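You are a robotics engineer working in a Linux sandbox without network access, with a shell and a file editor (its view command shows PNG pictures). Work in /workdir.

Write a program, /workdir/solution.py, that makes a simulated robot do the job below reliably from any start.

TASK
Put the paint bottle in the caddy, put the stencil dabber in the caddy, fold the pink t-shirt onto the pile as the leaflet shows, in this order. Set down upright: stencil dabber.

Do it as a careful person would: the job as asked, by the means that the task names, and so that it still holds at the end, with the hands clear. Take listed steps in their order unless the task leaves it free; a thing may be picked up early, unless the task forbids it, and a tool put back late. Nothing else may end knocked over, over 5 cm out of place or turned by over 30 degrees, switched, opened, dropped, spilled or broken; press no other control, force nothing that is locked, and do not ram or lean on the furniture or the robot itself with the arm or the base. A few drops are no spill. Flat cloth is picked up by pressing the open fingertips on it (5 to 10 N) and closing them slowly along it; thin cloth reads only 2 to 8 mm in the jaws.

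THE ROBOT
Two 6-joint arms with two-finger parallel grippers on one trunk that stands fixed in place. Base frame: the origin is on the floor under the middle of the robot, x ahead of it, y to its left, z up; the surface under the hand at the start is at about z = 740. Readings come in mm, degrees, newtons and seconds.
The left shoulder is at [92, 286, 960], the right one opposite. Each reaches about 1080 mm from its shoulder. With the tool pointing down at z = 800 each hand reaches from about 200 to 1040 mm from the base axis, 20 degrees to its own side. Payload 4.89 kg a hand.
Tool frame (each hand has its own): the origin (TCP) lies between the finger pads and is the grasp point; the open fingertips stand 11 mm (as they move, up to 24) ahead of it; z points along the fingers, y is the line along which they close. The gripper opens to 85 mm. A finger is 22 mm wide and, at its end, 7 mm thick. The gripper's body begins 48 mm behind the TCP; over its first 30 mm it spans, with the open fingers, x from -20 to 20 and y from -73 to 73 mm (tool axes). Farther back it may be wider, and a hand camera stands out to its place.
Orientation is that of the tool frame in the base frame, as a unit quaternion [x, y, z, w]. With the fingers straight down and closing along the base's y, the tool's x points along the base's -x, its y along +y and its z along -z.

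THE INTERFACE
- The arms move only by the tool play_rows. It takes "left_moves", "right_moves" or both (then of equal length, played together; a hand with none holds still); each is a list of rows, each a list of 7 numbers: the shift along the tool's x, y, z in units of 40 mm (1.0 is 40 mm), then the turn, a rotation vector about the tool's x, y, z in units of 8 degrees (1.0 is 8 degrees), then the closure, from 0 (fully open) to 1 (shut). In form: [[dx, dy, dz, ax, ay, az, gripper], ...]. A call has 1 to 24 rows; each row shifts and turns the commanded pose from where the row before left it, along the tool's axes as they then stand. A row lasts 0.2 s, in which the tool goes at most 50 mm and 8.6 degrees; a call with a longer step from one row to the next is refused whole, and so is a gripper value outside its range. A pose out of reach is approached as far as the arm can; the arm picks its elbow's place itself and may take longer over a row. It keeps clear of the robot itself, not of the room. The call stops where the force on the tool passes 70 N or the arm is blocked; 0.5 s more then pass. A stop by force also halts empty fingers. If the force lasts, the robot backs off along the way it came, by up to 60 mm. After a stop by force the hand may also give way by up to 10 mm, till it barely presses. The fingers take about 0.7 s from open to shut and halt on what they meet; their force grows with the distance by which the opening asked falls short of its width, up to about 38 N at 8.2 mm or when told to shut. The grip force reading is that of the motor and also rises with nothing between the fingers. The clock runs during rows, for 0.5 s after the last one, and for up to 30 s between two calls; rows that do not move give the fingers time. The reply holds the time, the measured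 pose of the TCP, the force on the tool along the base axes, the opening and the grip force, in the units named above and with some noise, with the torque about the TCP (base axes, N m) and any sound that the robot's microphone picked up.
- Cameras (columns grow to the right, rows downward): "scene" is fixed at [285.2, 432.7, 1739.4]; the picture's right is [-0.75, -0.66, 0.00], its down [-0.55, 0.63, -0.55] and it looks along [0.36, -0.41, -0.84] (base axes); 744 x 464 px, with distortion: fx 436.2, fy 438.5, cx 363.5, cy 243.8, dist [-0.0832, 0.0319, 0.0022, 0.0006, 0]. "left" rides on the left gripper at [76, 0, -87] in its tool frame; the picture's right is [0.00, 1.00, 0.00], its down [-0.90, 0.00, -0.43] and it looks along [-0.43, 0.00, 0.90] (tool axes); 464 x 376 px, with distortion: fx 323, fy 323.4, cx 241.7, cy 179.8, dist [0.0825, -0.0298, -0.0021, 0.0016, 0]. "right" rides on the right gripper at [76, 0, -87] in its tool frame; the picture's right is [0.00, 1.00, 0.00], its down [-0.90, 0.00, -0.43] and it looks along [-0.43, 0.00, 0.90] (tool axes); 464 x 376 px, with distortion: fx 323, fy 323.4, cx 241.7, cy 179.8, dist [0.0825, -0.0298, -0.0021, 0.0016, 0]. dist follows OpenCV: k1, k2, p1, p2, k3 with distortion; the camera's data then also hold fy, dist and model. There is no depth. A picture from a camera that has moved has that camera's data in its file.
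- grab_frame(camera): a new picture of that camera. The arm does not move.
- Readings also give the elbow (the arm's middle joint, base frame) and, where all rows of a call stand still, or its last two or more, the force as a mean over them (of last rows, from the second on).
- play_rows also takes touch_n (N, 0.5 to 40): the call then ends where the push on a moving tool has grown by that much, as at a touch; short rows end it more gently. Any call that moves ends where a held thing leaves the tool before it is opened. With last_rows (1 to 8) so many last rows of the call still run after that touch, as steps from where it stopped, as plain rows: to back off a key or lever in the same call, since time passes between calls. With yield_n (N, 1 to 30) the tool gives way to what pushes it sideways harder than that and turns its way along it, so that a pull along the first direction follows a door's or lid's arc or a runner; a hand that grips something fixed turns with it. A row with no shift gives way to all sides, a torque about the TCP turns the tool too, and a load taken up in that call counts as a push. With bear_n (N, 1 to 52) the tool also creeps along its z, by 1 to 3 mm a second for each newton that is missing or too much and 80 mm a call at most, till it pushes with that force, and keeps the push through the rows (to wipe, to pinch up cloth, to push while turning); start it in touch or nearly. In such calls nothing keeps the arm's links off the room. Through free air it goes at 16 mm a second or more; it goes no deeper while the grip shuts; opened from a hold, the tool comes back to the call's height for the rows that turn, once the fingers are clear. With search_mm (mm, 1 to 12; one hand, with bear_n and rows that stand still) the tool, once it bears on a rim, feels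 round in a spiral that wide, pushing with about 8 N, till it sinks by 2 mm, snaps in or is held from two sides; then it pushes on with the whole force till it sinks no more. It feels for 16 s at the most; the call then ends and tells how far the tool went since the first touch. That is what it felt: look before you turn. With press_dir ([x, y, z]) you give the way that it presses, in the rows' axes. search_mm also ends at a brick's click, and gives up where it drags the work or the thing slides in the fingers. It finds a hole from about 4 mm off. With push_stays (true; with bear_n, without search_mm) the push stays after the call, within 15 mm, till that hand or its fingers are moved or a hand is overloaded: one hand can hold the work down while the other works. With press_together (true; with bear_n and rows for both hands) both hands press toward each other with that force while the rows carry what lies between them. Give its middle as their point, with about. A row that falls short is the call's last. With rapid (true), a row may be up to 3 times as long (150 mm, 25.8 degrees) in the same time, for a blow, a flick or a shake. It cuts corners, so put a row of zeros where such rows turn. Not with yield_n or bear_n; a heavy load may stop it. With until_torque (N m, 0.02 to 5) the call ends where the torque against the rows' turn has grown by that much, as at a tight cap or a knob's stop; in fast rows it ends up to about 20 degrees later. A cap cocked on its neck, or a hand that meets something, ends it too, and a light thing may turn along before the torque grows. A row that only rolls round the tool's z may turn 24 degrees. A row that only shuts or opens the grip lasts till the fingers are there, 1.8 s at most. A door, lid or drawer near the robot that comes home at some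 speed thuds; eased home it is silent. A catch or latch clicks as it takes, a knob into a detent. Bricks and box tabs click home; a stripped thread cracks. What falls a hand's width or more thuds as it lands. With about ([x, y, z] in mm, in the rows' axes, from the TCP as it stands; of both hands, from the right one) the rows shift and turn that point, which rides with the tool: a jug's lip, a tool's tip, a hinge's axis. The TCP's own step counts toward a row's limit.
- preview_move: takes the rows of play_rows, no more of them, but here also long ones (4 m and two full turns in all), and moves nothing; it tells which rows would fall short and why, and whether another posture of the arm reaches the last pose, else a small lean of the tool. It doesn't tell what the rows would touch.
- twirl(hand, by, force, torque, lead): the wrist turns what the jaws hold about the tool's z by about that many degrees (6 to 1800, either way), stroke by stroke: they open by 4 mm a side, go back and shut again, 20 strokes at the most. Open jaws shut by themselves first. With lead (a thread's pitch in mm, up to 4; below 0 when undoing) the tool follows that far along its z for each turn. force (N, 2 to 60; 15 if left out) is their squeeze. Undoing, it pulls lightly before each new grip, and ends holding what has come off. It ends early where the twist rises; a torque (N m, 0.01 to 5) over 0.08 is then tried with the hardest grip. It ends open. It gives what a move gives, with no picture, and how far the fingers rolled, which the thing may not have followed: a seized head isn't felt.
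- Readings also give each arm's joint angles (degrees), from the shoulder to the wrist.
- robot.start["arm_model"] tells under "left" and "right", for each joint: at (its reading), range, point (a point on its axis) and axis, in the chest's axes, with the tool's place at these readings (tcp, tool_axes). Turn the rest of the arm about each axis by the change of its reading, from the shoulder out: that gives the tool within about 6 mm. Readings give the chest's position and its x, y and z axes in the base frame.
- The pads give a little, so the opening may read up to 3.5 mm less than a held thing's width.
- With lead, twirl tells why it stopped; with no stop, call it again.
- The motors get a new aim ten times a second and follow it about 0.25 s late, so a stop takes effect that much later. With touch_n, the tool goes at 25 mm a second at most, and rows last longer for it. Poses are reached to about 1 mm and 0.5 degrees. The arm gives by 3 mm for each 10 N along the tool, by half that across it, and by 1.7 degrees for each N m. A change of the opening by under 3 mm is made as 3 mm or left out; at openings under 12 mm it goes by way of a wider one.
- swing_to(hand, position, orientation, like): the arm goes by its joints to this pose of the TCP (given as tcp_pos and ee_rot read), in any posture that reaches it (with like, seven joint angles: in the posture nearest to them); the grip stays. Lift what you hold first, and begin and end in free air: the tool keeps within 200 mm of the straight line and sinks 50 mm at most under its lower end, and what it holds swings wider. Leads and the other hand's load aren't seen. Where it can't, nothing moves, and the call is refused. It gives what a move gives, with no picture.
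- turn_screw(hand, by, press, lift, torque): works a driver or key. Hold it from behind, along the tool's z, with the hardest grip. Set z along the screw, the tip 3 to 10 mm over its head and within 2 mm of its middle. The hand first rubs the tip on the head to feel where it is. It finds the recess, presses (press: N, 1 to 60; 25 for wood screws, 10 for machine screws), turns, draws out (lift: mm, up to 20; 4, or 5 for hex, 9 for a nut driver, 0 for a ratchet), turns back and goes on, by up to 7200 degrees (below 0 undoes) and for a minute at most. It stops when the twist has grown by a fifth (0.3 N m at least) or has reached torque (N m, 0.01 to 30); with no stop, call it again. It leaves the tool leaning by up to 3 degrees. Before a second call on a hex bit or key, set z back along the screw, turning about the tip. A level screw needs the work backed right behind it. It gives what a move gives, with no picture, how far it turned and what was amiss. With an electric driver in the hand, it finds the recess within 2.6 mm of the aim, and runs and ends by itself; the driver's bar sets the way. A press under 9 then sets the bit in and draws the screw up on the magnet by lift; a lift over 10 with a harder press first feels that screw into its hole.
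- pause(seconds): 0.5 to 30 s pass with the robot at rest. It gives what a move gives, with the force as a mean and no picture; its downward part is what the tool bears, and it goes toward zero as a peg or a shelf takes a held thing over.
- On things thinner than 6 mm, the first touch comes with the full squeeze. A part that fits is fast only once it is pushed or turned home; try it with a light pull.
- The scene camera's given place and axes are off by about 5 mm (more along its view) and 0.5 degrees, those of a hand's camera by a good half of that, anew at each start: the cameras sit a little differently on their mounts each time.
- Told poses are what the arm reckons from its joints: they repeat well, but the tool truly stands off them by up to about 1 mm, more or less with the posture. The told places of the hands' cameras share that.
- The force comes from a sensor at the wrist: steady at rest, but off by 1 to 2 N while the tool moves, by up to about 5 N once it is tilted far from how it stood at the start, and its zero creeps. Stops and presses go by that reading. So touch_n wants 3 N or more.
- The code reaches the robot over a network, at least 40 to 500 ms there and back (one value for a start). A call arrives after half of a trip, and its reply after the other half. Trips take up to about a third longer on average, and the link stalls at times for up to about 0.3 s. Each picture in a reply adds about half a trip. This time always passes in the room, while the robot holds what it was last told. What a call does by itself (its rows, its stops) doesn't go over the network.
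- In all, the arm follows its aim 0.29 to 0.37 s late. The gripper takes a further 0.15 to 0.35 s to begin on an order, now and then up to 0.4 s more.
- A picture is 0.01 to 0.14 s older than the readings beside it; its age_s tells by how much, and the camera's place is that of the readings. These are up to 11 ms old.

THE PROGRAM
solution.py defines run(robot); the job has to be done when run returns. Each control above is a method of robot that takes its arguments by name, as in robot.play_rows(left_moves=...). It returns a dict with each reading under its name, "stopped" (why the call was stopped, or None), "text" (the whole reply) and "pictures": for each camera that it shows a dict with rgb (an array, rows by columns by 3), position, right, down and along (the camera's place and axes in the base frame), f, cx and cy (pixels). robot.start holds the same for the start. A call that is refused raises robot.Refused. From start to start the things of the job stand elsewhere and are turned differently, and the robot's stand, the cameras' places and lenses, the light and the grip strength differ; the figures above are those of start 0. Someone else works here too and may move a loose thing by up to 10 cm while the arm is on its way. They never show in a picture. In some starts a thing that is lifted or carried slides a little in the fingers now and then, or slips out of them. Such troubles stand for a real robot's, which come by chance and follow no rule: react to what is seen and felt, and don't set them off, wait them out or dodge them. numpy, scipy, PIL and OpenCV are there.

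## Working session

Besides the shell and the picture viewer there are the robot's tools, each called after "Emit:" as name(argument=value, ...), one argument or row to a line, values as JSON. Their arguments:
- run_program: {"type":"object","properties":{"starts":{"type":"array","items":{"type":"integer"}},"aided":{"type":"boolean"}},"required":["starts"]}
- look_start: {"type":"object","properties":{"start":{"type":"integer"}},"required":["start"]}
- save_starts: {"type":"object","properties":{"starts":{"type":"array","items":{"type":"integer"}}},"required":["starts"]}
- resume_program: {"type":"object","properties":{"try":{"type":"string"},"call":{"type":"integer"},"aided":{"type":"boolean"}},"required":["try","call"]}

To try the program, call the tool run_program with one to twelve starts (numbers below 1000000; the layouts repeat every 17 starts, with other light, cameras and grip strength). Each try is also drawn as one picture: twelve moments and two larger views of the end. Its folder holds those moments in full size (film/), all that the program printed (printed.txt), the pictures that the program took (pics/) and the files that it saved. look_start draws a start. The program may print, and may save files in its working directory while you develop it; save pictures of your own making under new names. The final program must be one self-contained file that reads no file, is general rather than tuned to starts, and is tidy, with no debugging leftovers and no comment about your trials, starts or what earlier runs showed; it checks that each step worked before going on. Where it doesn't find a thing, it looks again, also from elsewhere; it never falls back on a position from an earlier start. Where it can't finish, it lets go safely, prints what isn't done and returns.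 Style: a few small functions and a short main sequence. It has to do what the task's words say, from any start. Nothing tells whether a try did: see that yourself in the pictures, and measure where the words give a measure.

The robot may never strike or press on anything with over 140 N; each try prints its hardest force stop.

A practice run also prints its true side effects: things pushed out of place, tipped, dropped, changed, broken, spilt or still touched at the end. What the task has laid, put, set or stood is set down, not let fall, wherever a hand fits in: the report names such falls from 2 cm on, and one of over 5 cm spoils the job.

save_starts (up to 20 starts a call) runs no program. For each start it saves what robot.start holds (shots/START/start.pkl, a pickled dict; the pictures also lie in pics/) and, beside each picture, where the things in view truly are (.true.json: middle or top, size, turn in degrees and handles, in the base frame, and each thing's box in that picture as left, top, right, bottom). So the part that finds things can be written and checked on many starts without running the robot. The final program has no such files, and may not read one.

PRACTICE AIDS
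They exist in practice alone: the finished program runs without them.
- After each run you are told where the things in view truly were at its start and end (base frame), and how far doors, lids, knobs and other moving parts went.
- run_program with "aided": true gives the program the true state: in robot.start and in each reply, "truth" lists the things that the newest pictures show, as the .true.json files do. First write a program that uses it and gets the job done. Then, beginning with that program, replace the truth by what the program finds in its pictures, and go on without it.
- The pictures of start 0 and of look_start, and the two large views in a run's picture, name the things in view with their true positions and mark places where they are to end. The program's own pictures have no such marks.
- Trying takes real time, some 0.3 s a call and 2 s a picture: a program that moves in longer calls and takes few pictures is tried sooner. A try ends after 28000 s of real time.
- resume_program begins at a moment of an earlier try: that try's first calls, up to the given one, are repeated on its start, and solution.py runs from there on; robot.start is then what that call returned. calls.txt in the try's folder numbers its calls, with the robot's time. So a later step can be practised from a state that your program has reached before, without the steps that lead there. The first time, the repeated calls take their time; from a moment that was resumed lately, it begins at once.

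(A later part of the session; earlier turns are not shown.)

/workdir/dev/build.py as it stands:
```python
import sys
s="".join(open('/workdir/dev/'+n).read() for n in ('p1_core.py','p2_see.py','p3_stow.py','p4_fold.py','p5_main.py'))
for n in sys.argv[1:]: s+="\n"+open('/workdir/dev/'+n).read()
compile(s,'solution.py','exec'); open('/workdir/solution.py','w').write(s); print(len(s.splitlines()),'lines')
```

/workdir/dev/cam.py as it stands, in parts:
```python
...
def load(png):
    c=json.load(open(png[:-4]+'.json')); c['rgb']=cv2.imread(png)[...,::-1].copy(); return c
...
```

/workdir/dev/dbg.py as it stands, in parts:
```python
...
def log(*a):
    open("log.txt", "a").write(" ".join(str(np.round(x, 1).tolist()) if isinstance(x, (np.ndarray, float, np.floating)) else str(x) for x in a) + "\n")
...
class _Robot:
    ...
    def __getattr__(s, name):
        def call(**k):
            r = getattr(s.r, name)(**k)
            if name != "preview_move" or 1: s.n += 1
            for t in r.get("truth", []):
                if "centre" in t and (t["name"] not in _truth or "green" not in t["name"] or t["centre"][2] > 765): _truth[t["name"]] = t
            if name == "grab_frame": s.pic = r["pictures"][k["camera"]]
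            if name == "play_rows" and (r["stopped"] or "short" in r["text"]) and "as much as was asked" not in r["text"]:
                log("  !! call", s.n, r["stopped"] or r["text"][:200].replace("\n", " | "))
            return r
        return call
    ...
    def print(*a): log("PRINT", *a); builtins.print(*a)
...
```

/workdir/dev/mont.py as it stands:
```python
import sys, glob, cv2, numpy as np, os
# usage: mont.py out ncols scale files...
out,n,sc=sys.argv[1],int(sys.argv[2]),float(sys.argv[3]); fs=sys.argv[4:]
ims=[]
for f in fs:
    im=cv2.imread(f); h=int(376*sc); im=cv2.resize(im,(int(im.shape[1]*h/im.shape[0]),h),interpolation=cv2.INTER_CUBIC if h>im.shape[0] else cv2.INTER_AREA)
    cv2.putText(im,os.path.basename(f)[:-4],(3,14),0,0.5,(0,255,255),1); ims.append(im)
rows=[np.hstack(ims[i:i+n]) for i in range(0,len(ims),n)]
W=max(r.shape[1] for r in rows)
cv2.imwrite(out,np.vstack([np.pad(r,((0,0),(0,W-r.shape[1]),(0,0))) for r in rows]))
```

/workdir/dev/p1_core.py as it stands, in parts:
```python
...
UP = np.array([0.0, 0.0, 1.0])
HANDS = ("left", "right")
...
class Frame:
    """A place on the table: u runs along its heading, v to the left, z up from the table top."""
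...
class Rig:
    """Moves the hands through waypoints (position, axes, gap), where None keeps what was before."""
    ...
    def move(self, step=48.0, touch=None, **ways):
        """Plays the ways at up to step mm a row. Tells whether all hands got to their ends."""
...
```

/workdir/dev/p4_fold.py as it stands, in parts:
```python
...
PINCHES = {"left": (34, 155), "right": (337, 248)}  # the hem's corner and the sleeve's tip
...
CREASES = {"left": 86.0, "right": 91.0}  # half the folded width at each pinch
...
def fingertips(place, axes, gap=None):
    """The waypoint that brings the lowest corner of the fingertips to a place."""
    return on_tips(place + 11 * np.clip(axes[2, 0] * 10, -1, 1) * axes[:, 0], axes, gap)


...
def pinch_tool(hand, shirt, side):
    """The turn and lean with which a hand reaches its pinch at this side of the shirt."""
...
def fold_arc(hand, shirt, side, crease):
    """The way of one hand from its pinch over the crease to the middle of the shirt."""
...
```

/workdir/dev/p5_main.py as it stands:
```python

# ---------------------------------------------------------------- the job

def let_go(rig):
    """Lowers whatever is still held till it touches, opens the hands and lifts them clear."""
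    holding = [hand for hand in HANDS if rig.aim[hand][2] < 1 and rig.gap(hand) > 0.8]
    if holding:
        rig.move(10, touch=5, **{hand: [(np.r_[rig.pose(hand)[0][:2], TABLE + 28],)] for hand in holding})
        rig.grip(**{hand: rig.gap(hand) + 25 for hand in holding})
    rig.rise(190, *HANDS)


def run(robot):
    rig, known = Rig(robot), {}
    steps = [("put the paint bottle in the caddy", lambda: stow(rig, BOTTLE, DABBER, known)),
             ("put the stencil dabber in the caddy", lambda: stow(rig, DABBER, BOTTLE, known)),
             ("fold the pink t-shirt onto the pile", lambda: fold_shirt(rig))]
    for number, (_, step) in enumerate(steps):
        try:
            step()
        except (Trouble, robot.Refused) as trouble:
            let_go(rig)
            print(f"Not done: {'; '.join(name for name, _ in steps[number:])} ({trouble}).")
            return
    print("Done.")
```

```bash
cd /workdir/runs; for s in 2 6 4; do echo == $s; grep -v "  find " 014_start$s/log.txt | cut -c1-330; done; ls 014_start4/*.png
```

```text
== 2
[pick paint bottle True lean 0] c20 t=23 real=25 | l [561, 16, 792] F=0.2 gap=34.6 | r [541, -310, 1017] F=0.0 gap=85.3
[stowed] c42 t=48 real=56 | l [660, 173, 948] F=0.4 gap=85.3 | r [542, -310, 1017] F=-0.6 gap=85.3
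[pick stencil dabber False lean 0] c60 t=68 real=80 | l [799, 14, 787] F=0.3 gap=0.0 | r [542, -309, 1017] F=-0.2 gap=85.3
[pick stencil dabber True lean 3] c82 t=95 real=109 | l [885, 60, 787] F=0.8 gap=25.6 | r [542, -309, 1018] F=-0.3 gap=85.3
[stowed] c104 t=121 real=137 | l [724, 178, 949] F=1.1 gap=85.3 | r [542, -309, 1018] F=-0.2 gap=85.3
[find_shirt] c116 t=140 real=159 | l [420, 380, 1060] F=0.1 gap=85.3 | r [734, -245, 1031] F=-0.1 gap=85.3
  frame [542.9, -301.7] 2.6 trim [0.44, -3.28, 1.25, -0.05, 0.05, 0.38] own [[1, -167, 2], [2, 165, 2], [348, 250, 3], [347, -254, 3], [435, -2, 2]] top 8
  edge [499.3, -303.7] 0.1
  !! call 119 clock: 148.6 | left_tcp_pos: [556.5, -336.6, 918.9] | left_ee_rot: [0.2, 0.937, -0.071, 0.279] | left_contact_force: [0.4, 0.1, 1.0] | left_moment: [0.02, 0.15, -0.03] | left_finger_gap: 36.0 | left_finger_force:
  !! call 120 clock: 150.1 | left_tcp_pos: [556.8, -336.2, 921.8] | left_ee_rot: [0.2, 0.937, -0.071, 0.279] | left_contact_force: [0.3, 0.2, 0.5] | left_moment: [0.01, 0.1, -0.05] | left_finger_gap: 29.9 | left_finger_force: 
PRINT Not done: fold the pink t-shirt onto the pile (the hands stopped short of the shirt).
== 6
[pick paint bottle True lean 0] c30 t=43 real=45 | l [440, 304, 792] F=0.9 gap=34.4 | r [533, -173, 1053] F=0.0 gap=85.1
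[stowed] c52 t=71 real=81 | l [683, 206, 948] F=1.2 gap=85.1 | r [533, -173, 1053] F=-0.4 gap=85.1
[pick stencil dabber True lean 0] c70 t=95 real=105 | l [470, 197, 786] F=1.0 gap=25.2 | r [533, -173, 1053] F=-0.4 gap=85.1
[stowed] c92 t=123 real=135 | l [665, 148, 949] F=0.7 gap=85.1 | r [533, -173, 1053] F=-1.0 gap=85.1
  !! call 103 clock: 142.0 | left_tcp_pos: [420.0, 380.0, 1060.0] | left_ee_rot: [0.003, 1.0, 0.0, -0.003] | left_contact_force: [-0.4, -0.3, -0.1] | left_moment: [0.03, -0.03, 0.03] | left_finger_gap: 85.1 | left_finger_force
[find_shirt] c104 t=142 real=155 | l [420, 380, 1060] F=-0.1 gap=85.1 | r [657, -137, 1031] F=-0.2 gap=85.1
  frame [471.3, -148.2] 0.7 trim [-1.26, 1.41, -0.62, -0.33, -0.09, -0.29] own [[2, -166, 2], [2, 167, 2], [348, 253, 3], [348, -252, 3], [436, 0, 2]] top 8
  !! call 105 clock: 143.7 | left_tcp_pos: [420.0, 380.0, 1060.0] | left_ee_rot: [0.003, 1.0, 0.0, -0.003] | left_contact_force: [-0.5, -0.1, -0.2] | left_moment: [0.0, -0.05, 0.02] | left_finger_gap: 85.1 | left_finger_force:
  !! call 107 clock: 145.1 | left_tcp_pos: [420.0, 380.0, 1060.0] | left_ee_rot: [0.003, 1.0, 0.0, -0.003] | left_contact_force: [-0.4, 0.0, -0.5] | left_moment: [-0.01, -0.03, 0.02] | left_finger_gap: 85.1 | left_finger_force
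PRINT Not done: fold the pink t-shirt onto the pile (the table's edge was not found).
== 4
[pick paint bottle True lean 6] c22 t=32 real=32 | l [764, 328, 793] F=0.6 gap=34.8 | r [554, -80, 1072] F=0.0 gap=85.2
[stowed] c44 t=62 real=67 | l [912, 252, 977] F=0.4 gap=85.2 | r [554, -80, 1072] F=0.2 gap=85.2
[pick stencil dabber True lean 0] c62 t=88 real=95 | l [642, 144, 787] F=1.0 gap=25.2 | r [554, -80, 1072] F=-0.2 gap=85.2
[stowed] c84 t=120 real=127 | l [888, 263, 966] F=0.3 gap=85.2 | r [554, -80, 1072] F=0.1 gap=85.2
  !! call 95 clock: 139.5 | left_tcp_pos: [420.0, 380.2, 1060.2] | left_ee_rot: [0.001, 1.0, 0.0, -0.003] | left_contact_force: [0.3, 0.0, 0.0] | left_moment: [0.01, 0.04, -0.01] | left_finger_gap: 85.2 | left_finger_force: 0
[find_shirt] c96 t=140 real=148 | l [420, 380, 1060] F=0.0 gap=85.2 | r [762, -107, 1030] F=-0.7 gap=85.2
  frame [577.2, -76.0] -1.9 trim [-1.19, -0.43, 0.23, -0.04, 0.25, 0.16] own [[1, -166, 2], [2, 167, 2], [349, 253, 3], [347, -253, 3], [436, 0, 2]] top 8
  edge [548.8, -75.0] -0.1
[press] c100 t=148 real=163 | l [615, 82, 766] F=5.9 gap=0.0 | r [604, -236, 766] F=5.3 gap=0.0
  slide from -28.4 to 8
  shirt [542.3, -75.8] -1.1 ext [166.3, 166.4, 245.4] [166.2, 166.7, 244.4] own [[1, -165, 1], [1, 167, 3], [349, 253, 3], [348, -252, 3], [436, 0, 2]] top 7
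[press] c109 t=166 real=201 | l [573, -231, 766] F=5.1 gap=30.8 | r [874, -330, 766] F=5.8 gap=30.0
  gaps 3.2 2.0 F 7.0 6.2
  gaps 3.2 2.0 F 1.1 0.5
  !! call 114 clock: 176.2 | left_tcp_pos: [576.0, -92.1, 889.5] | left_ee_rot: [0.01, 1.0, -0.001, 0.0] | left_contact_force: [0.1, 0.3, -0.3] | left_moment: [-0.03, 0.01, -0.01] | left_finger_gap: 26.0 | left_finger_force: 0
[side -1 widen 0.0 True] c114 t=176 real=270 | l [576, -92, 890] F=-0.3 gap=26.0 | r [880, -17, 872] F=-0.2 gap=26.0
  !! call 117 clock: 181.6 | left_tcp_pos: [419.1, 379.1, 1060.2] | left_ee_rot: [0.001, 1.0, 0.002, -0.002] | left_contact_force: [0.2, 0.2, -0.2] | left_moment: [-0.02, 0.03, -0.01] | left_finger_gap: 85.2 | left_finger_forc
  shirt [536.1, -93.1] -0.5 ext [166.6, 167.1, 247.6] [76.8, 81.4, 84.6] own [[13, 3, 15], [3, 167, 0], [349, 254, 2], [348, 72, 14], [434, 0, 2]] top 20
[press] c124 t=194 real=290 | l [572, 62, 766] F=7.1 gap=30.4 | r [876, 152, 767] F=4.6 gap=29.2
  gaps 2.0 2.0 F 8.7 5.0
  gaps 2.0 2.0 F 0.8 0.3
[side 1 widen 4.5 True] c129 t=204 real=337 | l [571, -67, 930] F=0.0 gap=26.0 | r [874, -153, 931] F=-0.6 gap=26.0
  shirt [533.5, -73.3] 0.2 ext [75.1, 73.3, 72.4] [91.5, 94.1, 95.0] own [[12, -13, 15], [6, 11, 11], [334, -75, 24], [347, 61, 11], [432, -7, 2]] top 33
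  cloth [531.5, -80.7] -0.4 size 445.0 169.7 own [[15, -5, 15], [7, 19, 11], [337, -64, 24], [348, 72, 11], [435, 5, 2]] top 33
[press] c142 t=226 real=367 | l [583, -10, 767] F=6.7 gap=0.0 | r [581, -152, 767] F=6.3 gap=0.0
  slide from 17.3 to 26.0
  cloth [526.3, -79.8] -0.3 size 444.7 170.6 own [[10, -4, 11], [4, 19, 3], [333, -64, 23], [346, 72, 11], [433, 3, 2]] top 32
[take_end (42, 10) hang 23] c156 t=256 real=448 | l [528, -18, 767] F=0.2 gap=4.8 | r [525, -141, 766] F=0.2 gap=4.8
  gaps 4.8 4.8 F 0.2 0.2
  gaps 4.4 4.4 F 0.1 -0.1
[hem] c162 t=270 real=537 | l [695, -19, 931] F=-0.9 gap=40.0 | r [694, -143, 931] F=-0.6 gap=40.8
  cloth [513.3, -79.6] -0.7 size 216.3 173.0 own [[201, -25, 5], [209, 19, 5], [108, -61, 17], [120, 77, 10], [207, 10, 2]] top 39
  pile [799.8, -537.8] -13.6 err [-4.2, -0.8] -104.0
[take_end (42, 10) hang 35] c175 t=296 real=606 | l [419, 378, 1059] F=-0.1 gap=85.2 | r [526, -84, 767] F=4.5 gap=8.0
[turned] c181 t=315 real=775 | l [419, 378, 1059] F=0.2 gap=85.2 | r [688, -506, 930] F=-1.9 gap=36.0
[end] c183 t=319 real=780 | l [419, 378, 1059] F=0.0 gap=85.2 | r [812, -541, 1014] F=-0.6 gap=36.0
  RESULT centre [-2.0, -3.6] yaw 0.4 size 226.6 171.1 range [[-115.2, 105.6], [-89.2, 81.5]] own [[80, 25, 51], [94, -19, 46], [-1, 68, 59], [31, -68, 59], [107, -11, 43]] top 80
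[end] c191 t=336 real=818 | l [419, 379, 1059] F=-0.3 gap=85.2 | r [813, -540, 1014] F=-0.3 gap=84.8
  RESULT centre [-0.4, -1.1] yaw 2.8 size 232.0 167.7 range [[-115.8, 116.3], [-88.1, 81.9]] own [[80, 26, 51], [94, -19, 46], [-2, 68, 59], [31, -68, 59], [107, -10, 43]] top 79
PRINT Done.
014_start4/e07.png
014_start4/e08.png
014_start4/film.png
014_start4/p06.png
014_start4/s01.png
014_start4/s02.png
014_start4/s03.png
014_start4/t04.png
014_start4/t05.png
```

```bash
cd /workdir/runs/014_start4; python3 ../../dev/mont.py /tmp/m.png 4 0.9 s02.png s03.png t04.png t05.png; python3 ../../dev/mont.py /tmp/m2.png 3 1.4 p06.png e07.png e08.png; cd ..; python3 - <<'E'
import pickle,cv2
st=pickle.load(open('014_start6/store.pkl','rb'))
for i,s in enumerate(st[-4:]): cv2.imwrite(f'/tmp/x{i}.png',s['rgb'][...,::-1])
E
python3 ../dev/mont.py /tmp/m3.png 4 0.7 /tmp/x[0-3].png
```

```text
(no output)
```

View /tmp/m.png

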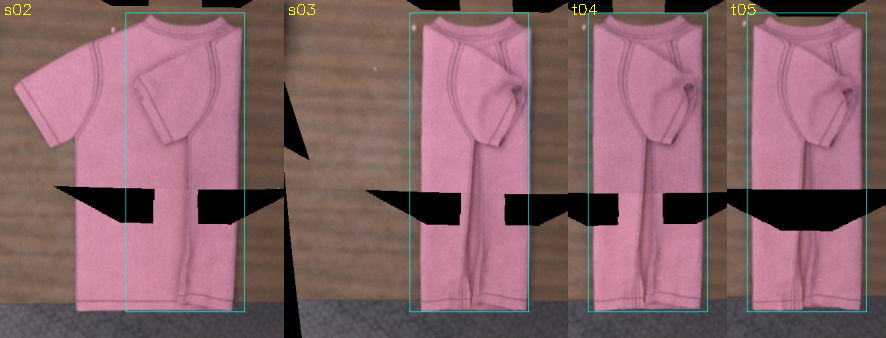

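View /tmp/m2.png

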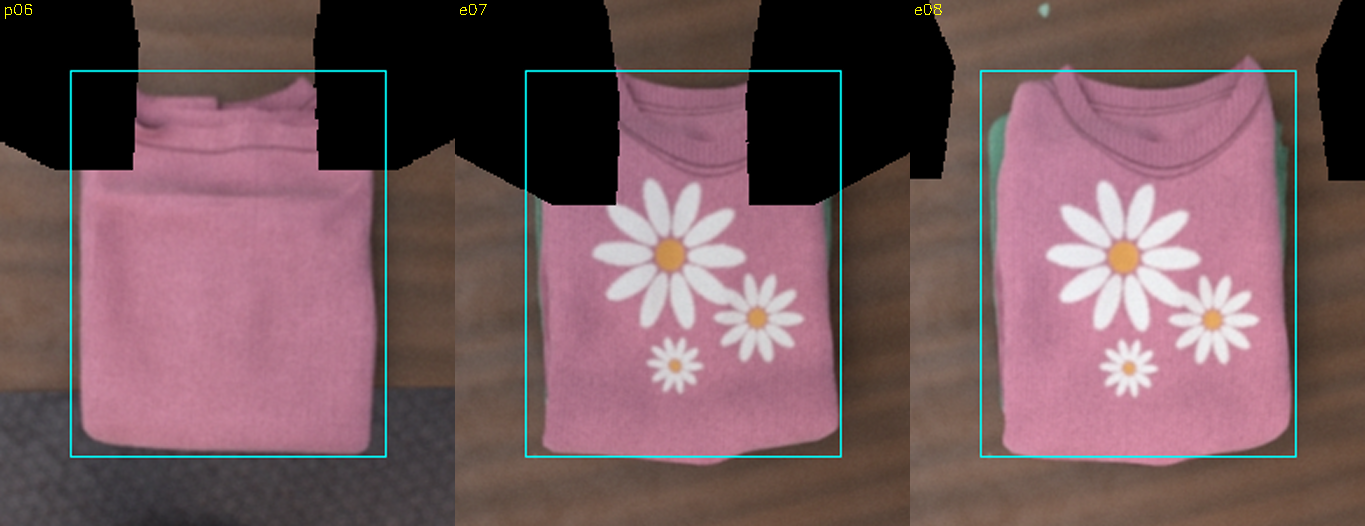

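View /tmp/m3.png

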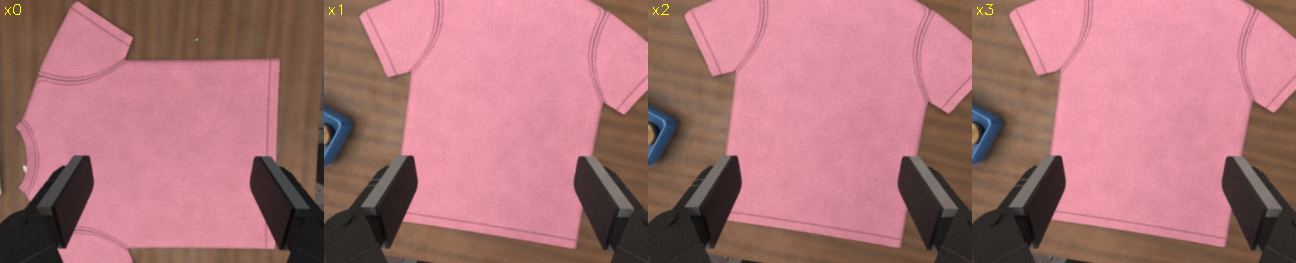

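View /workdir/runs/014_start4/film.png

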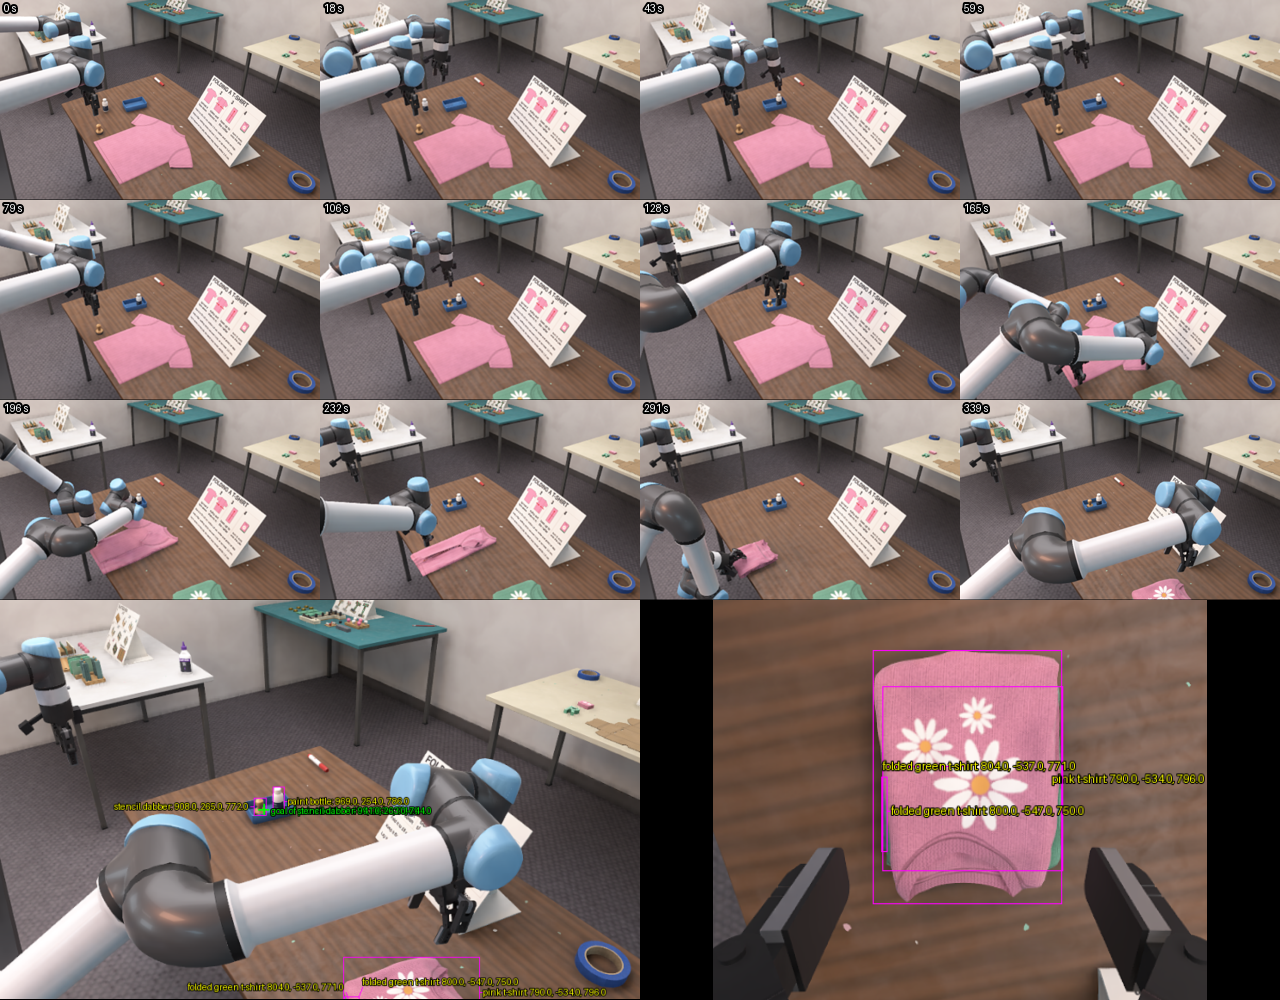

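```bash
cd /workdir/dev; python3 - <<'E'
s=open('dbg.py').read()
s=s.replace('''r["stopped"] or r["text"][:200].replace("\\n", " | "))''','''r["stopped"], [l for l in r["text"].splitlines() if not l.startswith(("clock", "left_", "right_", "chest"))], np.round(r["left_tcp_pos"]).tolist(), np.round(r["right_tcp_pos"]).tolist())''')
open('dbg.py','w').write(s)
open('v1.py','w').write('''
def variant(r):
    rig = Rig(r)
    shirt = Frame([542.9, -301.7], 2.6)
    for side in (-1, 1):
        log("tools", [pinch_tool(h, shirt, side) for h in HANDS])
    arcs = {hand: fold_arc(hand, shirt, -1, CREASES[hand]) for hand in HANDS}
    spots = {hand: (shirt(u, -v), arcs[hand][0][1]) for hand, (u, v) in PINCHES.items()}
    ways = {hand: [fingertips(place + z * UP, axes, 30) for z in (130, 16)] for hand, (place, axes) in spots.items()}
    log(r.preview_move(**rig.rows(ways, 1e4, 360)[0])["text"])
    log(r.preview_move(**rig.rows({"left": ways["left"]}, 1e4, 360)[0])["text"])
    rig.move(**ways)
    log(rig.reply["text"])
''')
E
python3 build.py dbg.py v1.py; sed -n 114,121p ../runs/014_start2/calls.txt;  python3 mont.py /tmp/m.png 1 1 ../runs/014_start2/film/$(ls ../runs/014_start2/film | tail -1); ls ../runs/014_start2/film
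```

```text
913 lines
114 134.8 s grab_frame
115 140.4 s play_rows
116 140.5 s grab_frame
117 144.3 s play_rows
118 144.4 s grab_frame
119 148.6 s play_rows
120 150.1 s play_rows
00_0s.png
01_11s.png
02_23s.png
03_40s.png
04_51s.png
05_63s.png
06_74s.png
07_85s.png
08_100s.png
09_120s.png
10_135s.png
11_150s.png
```

Emit:
resume_program(
  try="014_start2",
  call=117,
)

```text
start 2: the program ran to its end; ended at 149 s after 3 calls; force stops 0; side effects: none; picture: runs/015_start2/film.png
truly, at the start (base frame, mm): paint bottle middle [561.0, 17.0, 782.0], turned -84.0 degrees; caddy top [627.0, 177.0, 744.0], turned 94.0 degrees; stencil dabber middle [796.0, 16.0, 768.0], turned -172.0 degrees; pink t-shirt middle [775.0, -293.0, 742.0], its own corners (two of the hem, then the upper outer ends) [[551.0, -469.0, 742.0], [537.0, -137.0, 742.0], [879.0, -36.0, 743.0], [901.0, -540.0, 743.0]], the middle of its top edge [978.0, -284.0, 742.0], 100% lying open; caddy middle [627.0, 177.0, 757.0], turned 94.0 degrees
truly, at the end (base frame, mm): paint bottle middle [596.0, 173.0, 786.0], turned -70.0 degrees; caddy top [627.0, 177.0, 744.0], turned 94.0 degrees; stencil dabber middle [657.0, 178.0, 772.0], turned -169.0 degrees; pink t-shirt middle [775.0, -293.0, 742.0], its own corners (two of the hem, then the upper outer ends) [[551.0, -469.0, 742.0], [537.0, -137.0, 742.0], [879.0, -36.0, 743.0], [901.0, -540.0, 743.0]], the middle of its top edge [978.0, -284.0, 742.0], 100% lying open; folded green t-shirt middle [692.0, -671.0, 771.0], turned -77.0 degrees; leaflet middle [1109.0, -327.0, 873.0], turned -91.0 degrees
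```

```bash
cd /workdir/runs; cut -c1-600 015_start2/log.txt
```

```text
tools [(np.float64(-31.200000000000003), 39), (np.float64(0.0), 0)]
tools [(np.float64(0.0), 0), (np.float64(0.0), 0)]
left hand would fall short: row 1 (row 1: the arm would meet the other arm; short by 121.0 mm and 6.0 degrees; another posture of the arm reaches the last pose)
right hand would fall short: row 1 (row 1: the arm would meet the other arm; short by 70.0 mm and 3.0 degrees; another posture of the arm reaches the last pose)
left hand would fall short: row 1, 2 (row 1: the arm would meet the other arm; short by 72.0 mm and 4.0 degrees; another posture of the arm reaches the last pose)
  !! call 3 None ['left hand out of reach, approached as far as the arm can: row 16 (row 16: the arm would meet the other arm; short by 24.0 mm and 1.0 degrees)', 'right hand out of reach, approached as far as the arm can: row 16 (row 16: the arm would meet the other arm; short by 20.0 mm and 1.0 degrees)', "left joints allow a turn about the tool's z of: [190.0, -150.0]", "right joints allow a turn about the tool's z of: [190.0, -150.0]"] [556.0, -336.0, 919.0] [835.0, -497.0, 916.0]
clock: 148.5
left_tcp_pos: [556.5, -336.1, 918.7]
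left_ee_rot: [0.201, 0.937, -0.072, 0.277]
left_contact_force: [0.2, 0.1, 1.0]
left_moment: [0.03, 0.13, -0.03]
left_finger_gap: 36.0
left_finger_force: 0.1
left_joint angles: [51.8, 51.8, 0.0, 61.2, 143.7, 103.4, 23.8]
left_elbow: [261.0, 153.0, 1223.2]
left hand out of reach, approached as far as the arm can: row 16 (row 16: the arm would meet the other arm; short by 24.0 mm and 1.0 degrees)
right_tcp_pos: [835.2, -496.8, 915.9]
right_ee_rot: [-0.023, 0.999, -0.003, -0.03]
right_contact_force: [0.0, -0.1, -0.3]
right_moment: [-0.03, 0.0, -0.01]
right_finger_gap: 36.0
right_finger_force: 0.2
right_joint angles: [-15.2, 45.2, 0.0, 59.0, 101.1, 91.2, -17.7]
right_elbow: [353.0, -492.2, 1259.1]
right hand out of reach, approached as far as the arm can: row 16 (row 16: the arm would meet the other arm; short by 20.0 mm and 1.0 degrees)
left joints allow a turn about the tool's z of: [190.0, -150.0]
right joints allow a turn about the tool's z of: [190.0, -150.0]
chest position: [0.1, -0.2, 960.0]
chest axes: [[1.0, -0.0001, 0.0001], [0.0001, 1.0, 0.0], [-0.0001, 0.0, 1.0]]
```

```bash
cd /workdir; python3 - <<'E'
import json,glob,numpy as np
for s in range(17):
    T={}
    for f in glob.glob(f'shots/{s}/pics/*.true.json'):
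        d=json.load(open(f)); d=d if isinstance(d,list) else d.get('things',d)
        for t in d:
            if 'centre' in t: T.setdefault(t['name'],t)
    sh=T.get('pink t-shirt'); c=np.array(sh['own_corners'])[:,:2]; hem=(c[0]+c[1])/2
    print(s,'hem',hem.round(), 'yaw',round(np.degrees(np.arctan2(*(np.array(sh['neck'][:2])-hem)[::-1])),1), {k[:8]:[round(x) for x in v['centre'][:2]] for k,v in T.items() if k!='pink t-shirt'})
E
python3 dev/mont.py /tmp/m.png 4 0.45 $(for s in 0 1 2 3 5 7 8 9 10 11 12 13 14 15 16; do echo shots/$s/pics/000_scene.png; done)
```

```text
0 hem [ 521. -132.] yaw 1.6 {'paint bo': [562, 117], 'stencil ': [591, 323], 'caddy': [738, 243]}
1 hem [422. -78.] yaw -1.6 {'paint bo': [559, 314], 'stencil ': [444, 212], 'caddy': [760, 255], 'folded g': [578, -447]}
2 hem [ 544. -303.] yaw 2.5 {'paint bo': [561, 17], 'stencil ': [796, 16], 'caddy': [627, 177]}
3 hem [ 574. -196.] yaw 1.1 {'paint bo': [621, 167], 'stencil ': [619, 52], 'caddy': [819, 219]}
4 hem [579. -76.] yaw -1.9 {'paint bo': [767, 329], 'stencil ': [645, 145], 'caddy': [941, 263]}
5 hem [ 544. -230.] yaw 0.1 {'paint bo': [565, 165], 'stencil ': [630, -24], 'caddy': [704, 136], 'folded g': [760, -617]}
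6 hem [ 473. -148.] yaw 0.6 {'paint bo': [443, 307], 'stencil ': [474, 200], 'caddy': [613, 185]}
7 hem [ 523. -150.] yaw 2.4 {'paint bo': [570, 210], 'stencil ': [679, 189], 'caddy': [840, 239]}
8 hem [ 619. -105.] yaw -3.8 {'paint bo': [735, 200], 'stencil ': [746, 131], 'caddy': [854, 248]}
9 hem [ 406. -124.] yaw 0.9 {'paint bo': [610, 96], 'stencil ': [546, 195], 'caddy': [734, 216]}
10 hem [ 544. -130.] yaw 0.1 {'paint bo': [563, 127], 'stencil ': [622, 68], 'caddy': [783, 219]}
11 hem [ 566. -124.] yaw -0.5 {'paint bo': [556, 208], 'stencil ': [709, 233], 'caddy': [812, 269]}
12 hem [ 576. -224.] yaw -3.8 {'paint bo': [727, 120], 'stencil ': [638, 185]}
13 hem [ 509. -173.] yaw -2.8 {'paint bo': [736, 265], 'stencil ': [507, 74], 'caddy': [638, 82]}
14 hem [ 544. -250.] yaw 0.3 {'paint bo': [590, 193], 'stencil ': [590, 97], 'caddy': [786, 160]}
15 hem [ 544. -230.] yaw 0.1 {'paint bo': [683, 88], 'stencil ': [548, 73], 'caddy': [881, 116]}
16 hem [ 609. -122.] yaw 1.4 {'paint bo': [738, 209], 'stencil ': [617, 258], 'folded g': [817, -545]}
```

View /tmp/m.png

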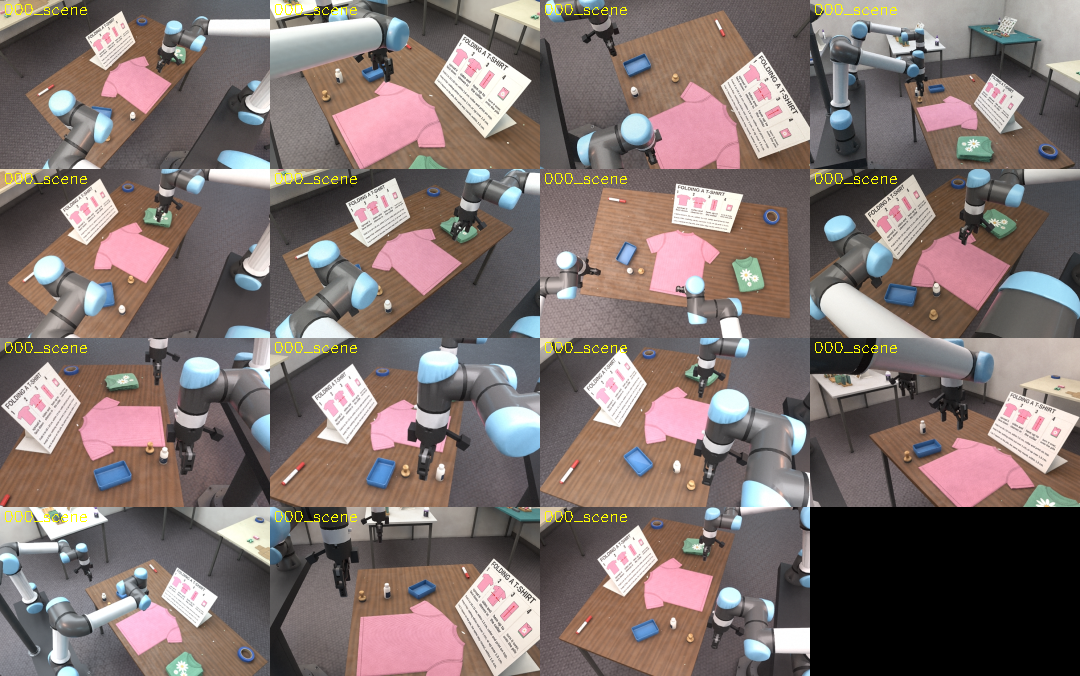

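```bash
cd /workdir/dev; cat > v1.py <<'E'
def variant(r):
    rig = Rig(r)
    def ways(shirt, side, zs=(130, 16)):
        arcs = {hand: fold_arc(hand, shirt, side, CREASES[hand]) for hand in HANDS}
        spots = {hand: (shirt(u, side * v), arcs[hand][0][1]) for hand, (u, v) in PINCHES.items()}
        return {hand: [fingertips(place + z * UP, axes, 30) for z in zs] + (arcs[hand][::2] if len(zs) > 1 else []) for hand, (place, axes) in spots.items()}
    for side in (-1, 1):
        rig.move(**ways(Frame([500, -120]), side, (150,)))
        for x in (390, 440, 490, 540, 580):
            out = []
            for y in (-60, -100, -140, -180, -220, -260, -300):
                sh = Frame([x, y], 0)
                t = r.preview_move(**rig.rows(ways(sh, side), 1e4, 360)[0])["text"]
                out.append(f"{y}:{'ok' if 'every row' in t else 'OTHER' if 'other arm' in t else 'NO'}({pinch_tool('left', sh, side)[1]},{pinch_tool('right', sh, side)[1]})")
            log(side, x, *out)
E
python3 build.py dbg.py v1.py
```

```text
915 lines
```

Emit:
resume_program(
  try="014_start2",
  call=117,
)

```text
start 2: the program ran to its end; ended at 158 s after 72 calls; force stops 0; side effects: none; picture: runs/016_start2/film.png
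truly, at the start (base frame, mm): paint bottle middle [561.0, 17.0, 782.0], turned -84.0 degrees; caddy top [627.0, 177.0, 744.0], turned 94.0 degrees; stencil dabber middle [796.0, 16.0, 768.0], turned -172.0 degrees; pink t-shirt middle [775.0, -293.0, 742.0], its own corners (two of the hem, then the upper outer ends) [[551.0, -469.0, 742.0], [537.0, -137.0, 742.0], [879.0, -36.0, 743.0], [901.0, -540.0, 743.0]], the middle of its top edge [978.0, -284.0, 742.0], 100% lying open; caddy middle [627.0, 177.0, 757.0], turned 94.0 degrees
truly, at the end (base frame, mm): paint bottle middle [596.0, 173.0, 786.0], turned -70.0 degrees; caddy top [627.0, 177.0, 744.0], turned 94.0 degrees; stencil dabber middle [657.0, 178.0, 772.0], turned -169.0 degrees; pink t-shirt middle [775.0, -293.0, 742.0], its own corners (two of the hem, then the upper outer ends) [[551.0, -469.0, 742.0], [537.0, -137.0, 742.0], [879.0, -36.0, 743.0], [901.0, -540.0, 743.0]], the middle of its top edge [978.0, -284.0, 742.0], 100% lying open; caddy middle [627.0, 177.0, 757.0], turned 94.0 degrees; marker pen middle [1200.0, 240.0, 749.0], turned -95.0 degrees
```

```bash
cd /workdir/runs; cut -c1-400 016_start2/log.txt
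```

```text
-1 390 -60:ok(0,0) -100:ok(0,0) -140:ok(0,0) -180:ok(0,0) -220:ok(0,0) -260:ok(3,0) -300:ok(18,0)
-1 440 -60:ok(0,0) -100:ok(0,0) -140:ok(0,0) -180:ok(0,0) -220:ok(0,0) -260:ok(12,0) -300:ok(24,0)
-1 490 -60:ok(0,0) -100:ok(0,0) -140:ok(0,0) -180:ok(0,0) -220:ok(9,0) -260:ok(18,0) -300:ok(30,0)
-1 540 -60:ok(0,0) -100:ok(0,0) -140:ok(0,0) -180:ok(3,0) -220:ok(15,0) -260:OTHER(27,0) -300:ok(36,0)
-1 580 -60:NO(0,0) -100:NO(0,0) -140:ok(0,0) -180:OTHER(12,0) -220:OTHER(21,0) -260:OTHER(30,0) -300:NO(42,0)
1 390 -60:ok(0,0) -100:ok(0,0) -140:ok(0,0) -180:ok(0,0) -220:ok(0,0) -260:ok(0,0) -300:ok(0,0)
1 440 -60:ok(0,12) -100:ok(0,3) -140:ok(0,0) -180:ok(0,0) -220:ok(0,0) -260:ok(0,0) -300:ok(0,0)
1 490 -60:ok(0,21) -100:ok(0,15) -140:ok(0,9) -180:ok(0,0) -220:ok(0,0) -260:ok(0,0) -300:ok(0,0)
1 540 -60:OTHER(0,33) -100:ok(0,24) -140:ok(0,18) -180:ok(0,15) -220:ok(0,9) -260:ok(0,3) -300:ok(0,0)
1 580 -60:OTHER(0,42) -100:OTHER(0,33) -140:ok(0,27) -180:ok(0,21) -220:ok(0,18) -260:ok(0,12) -300:ok(0,9)
```

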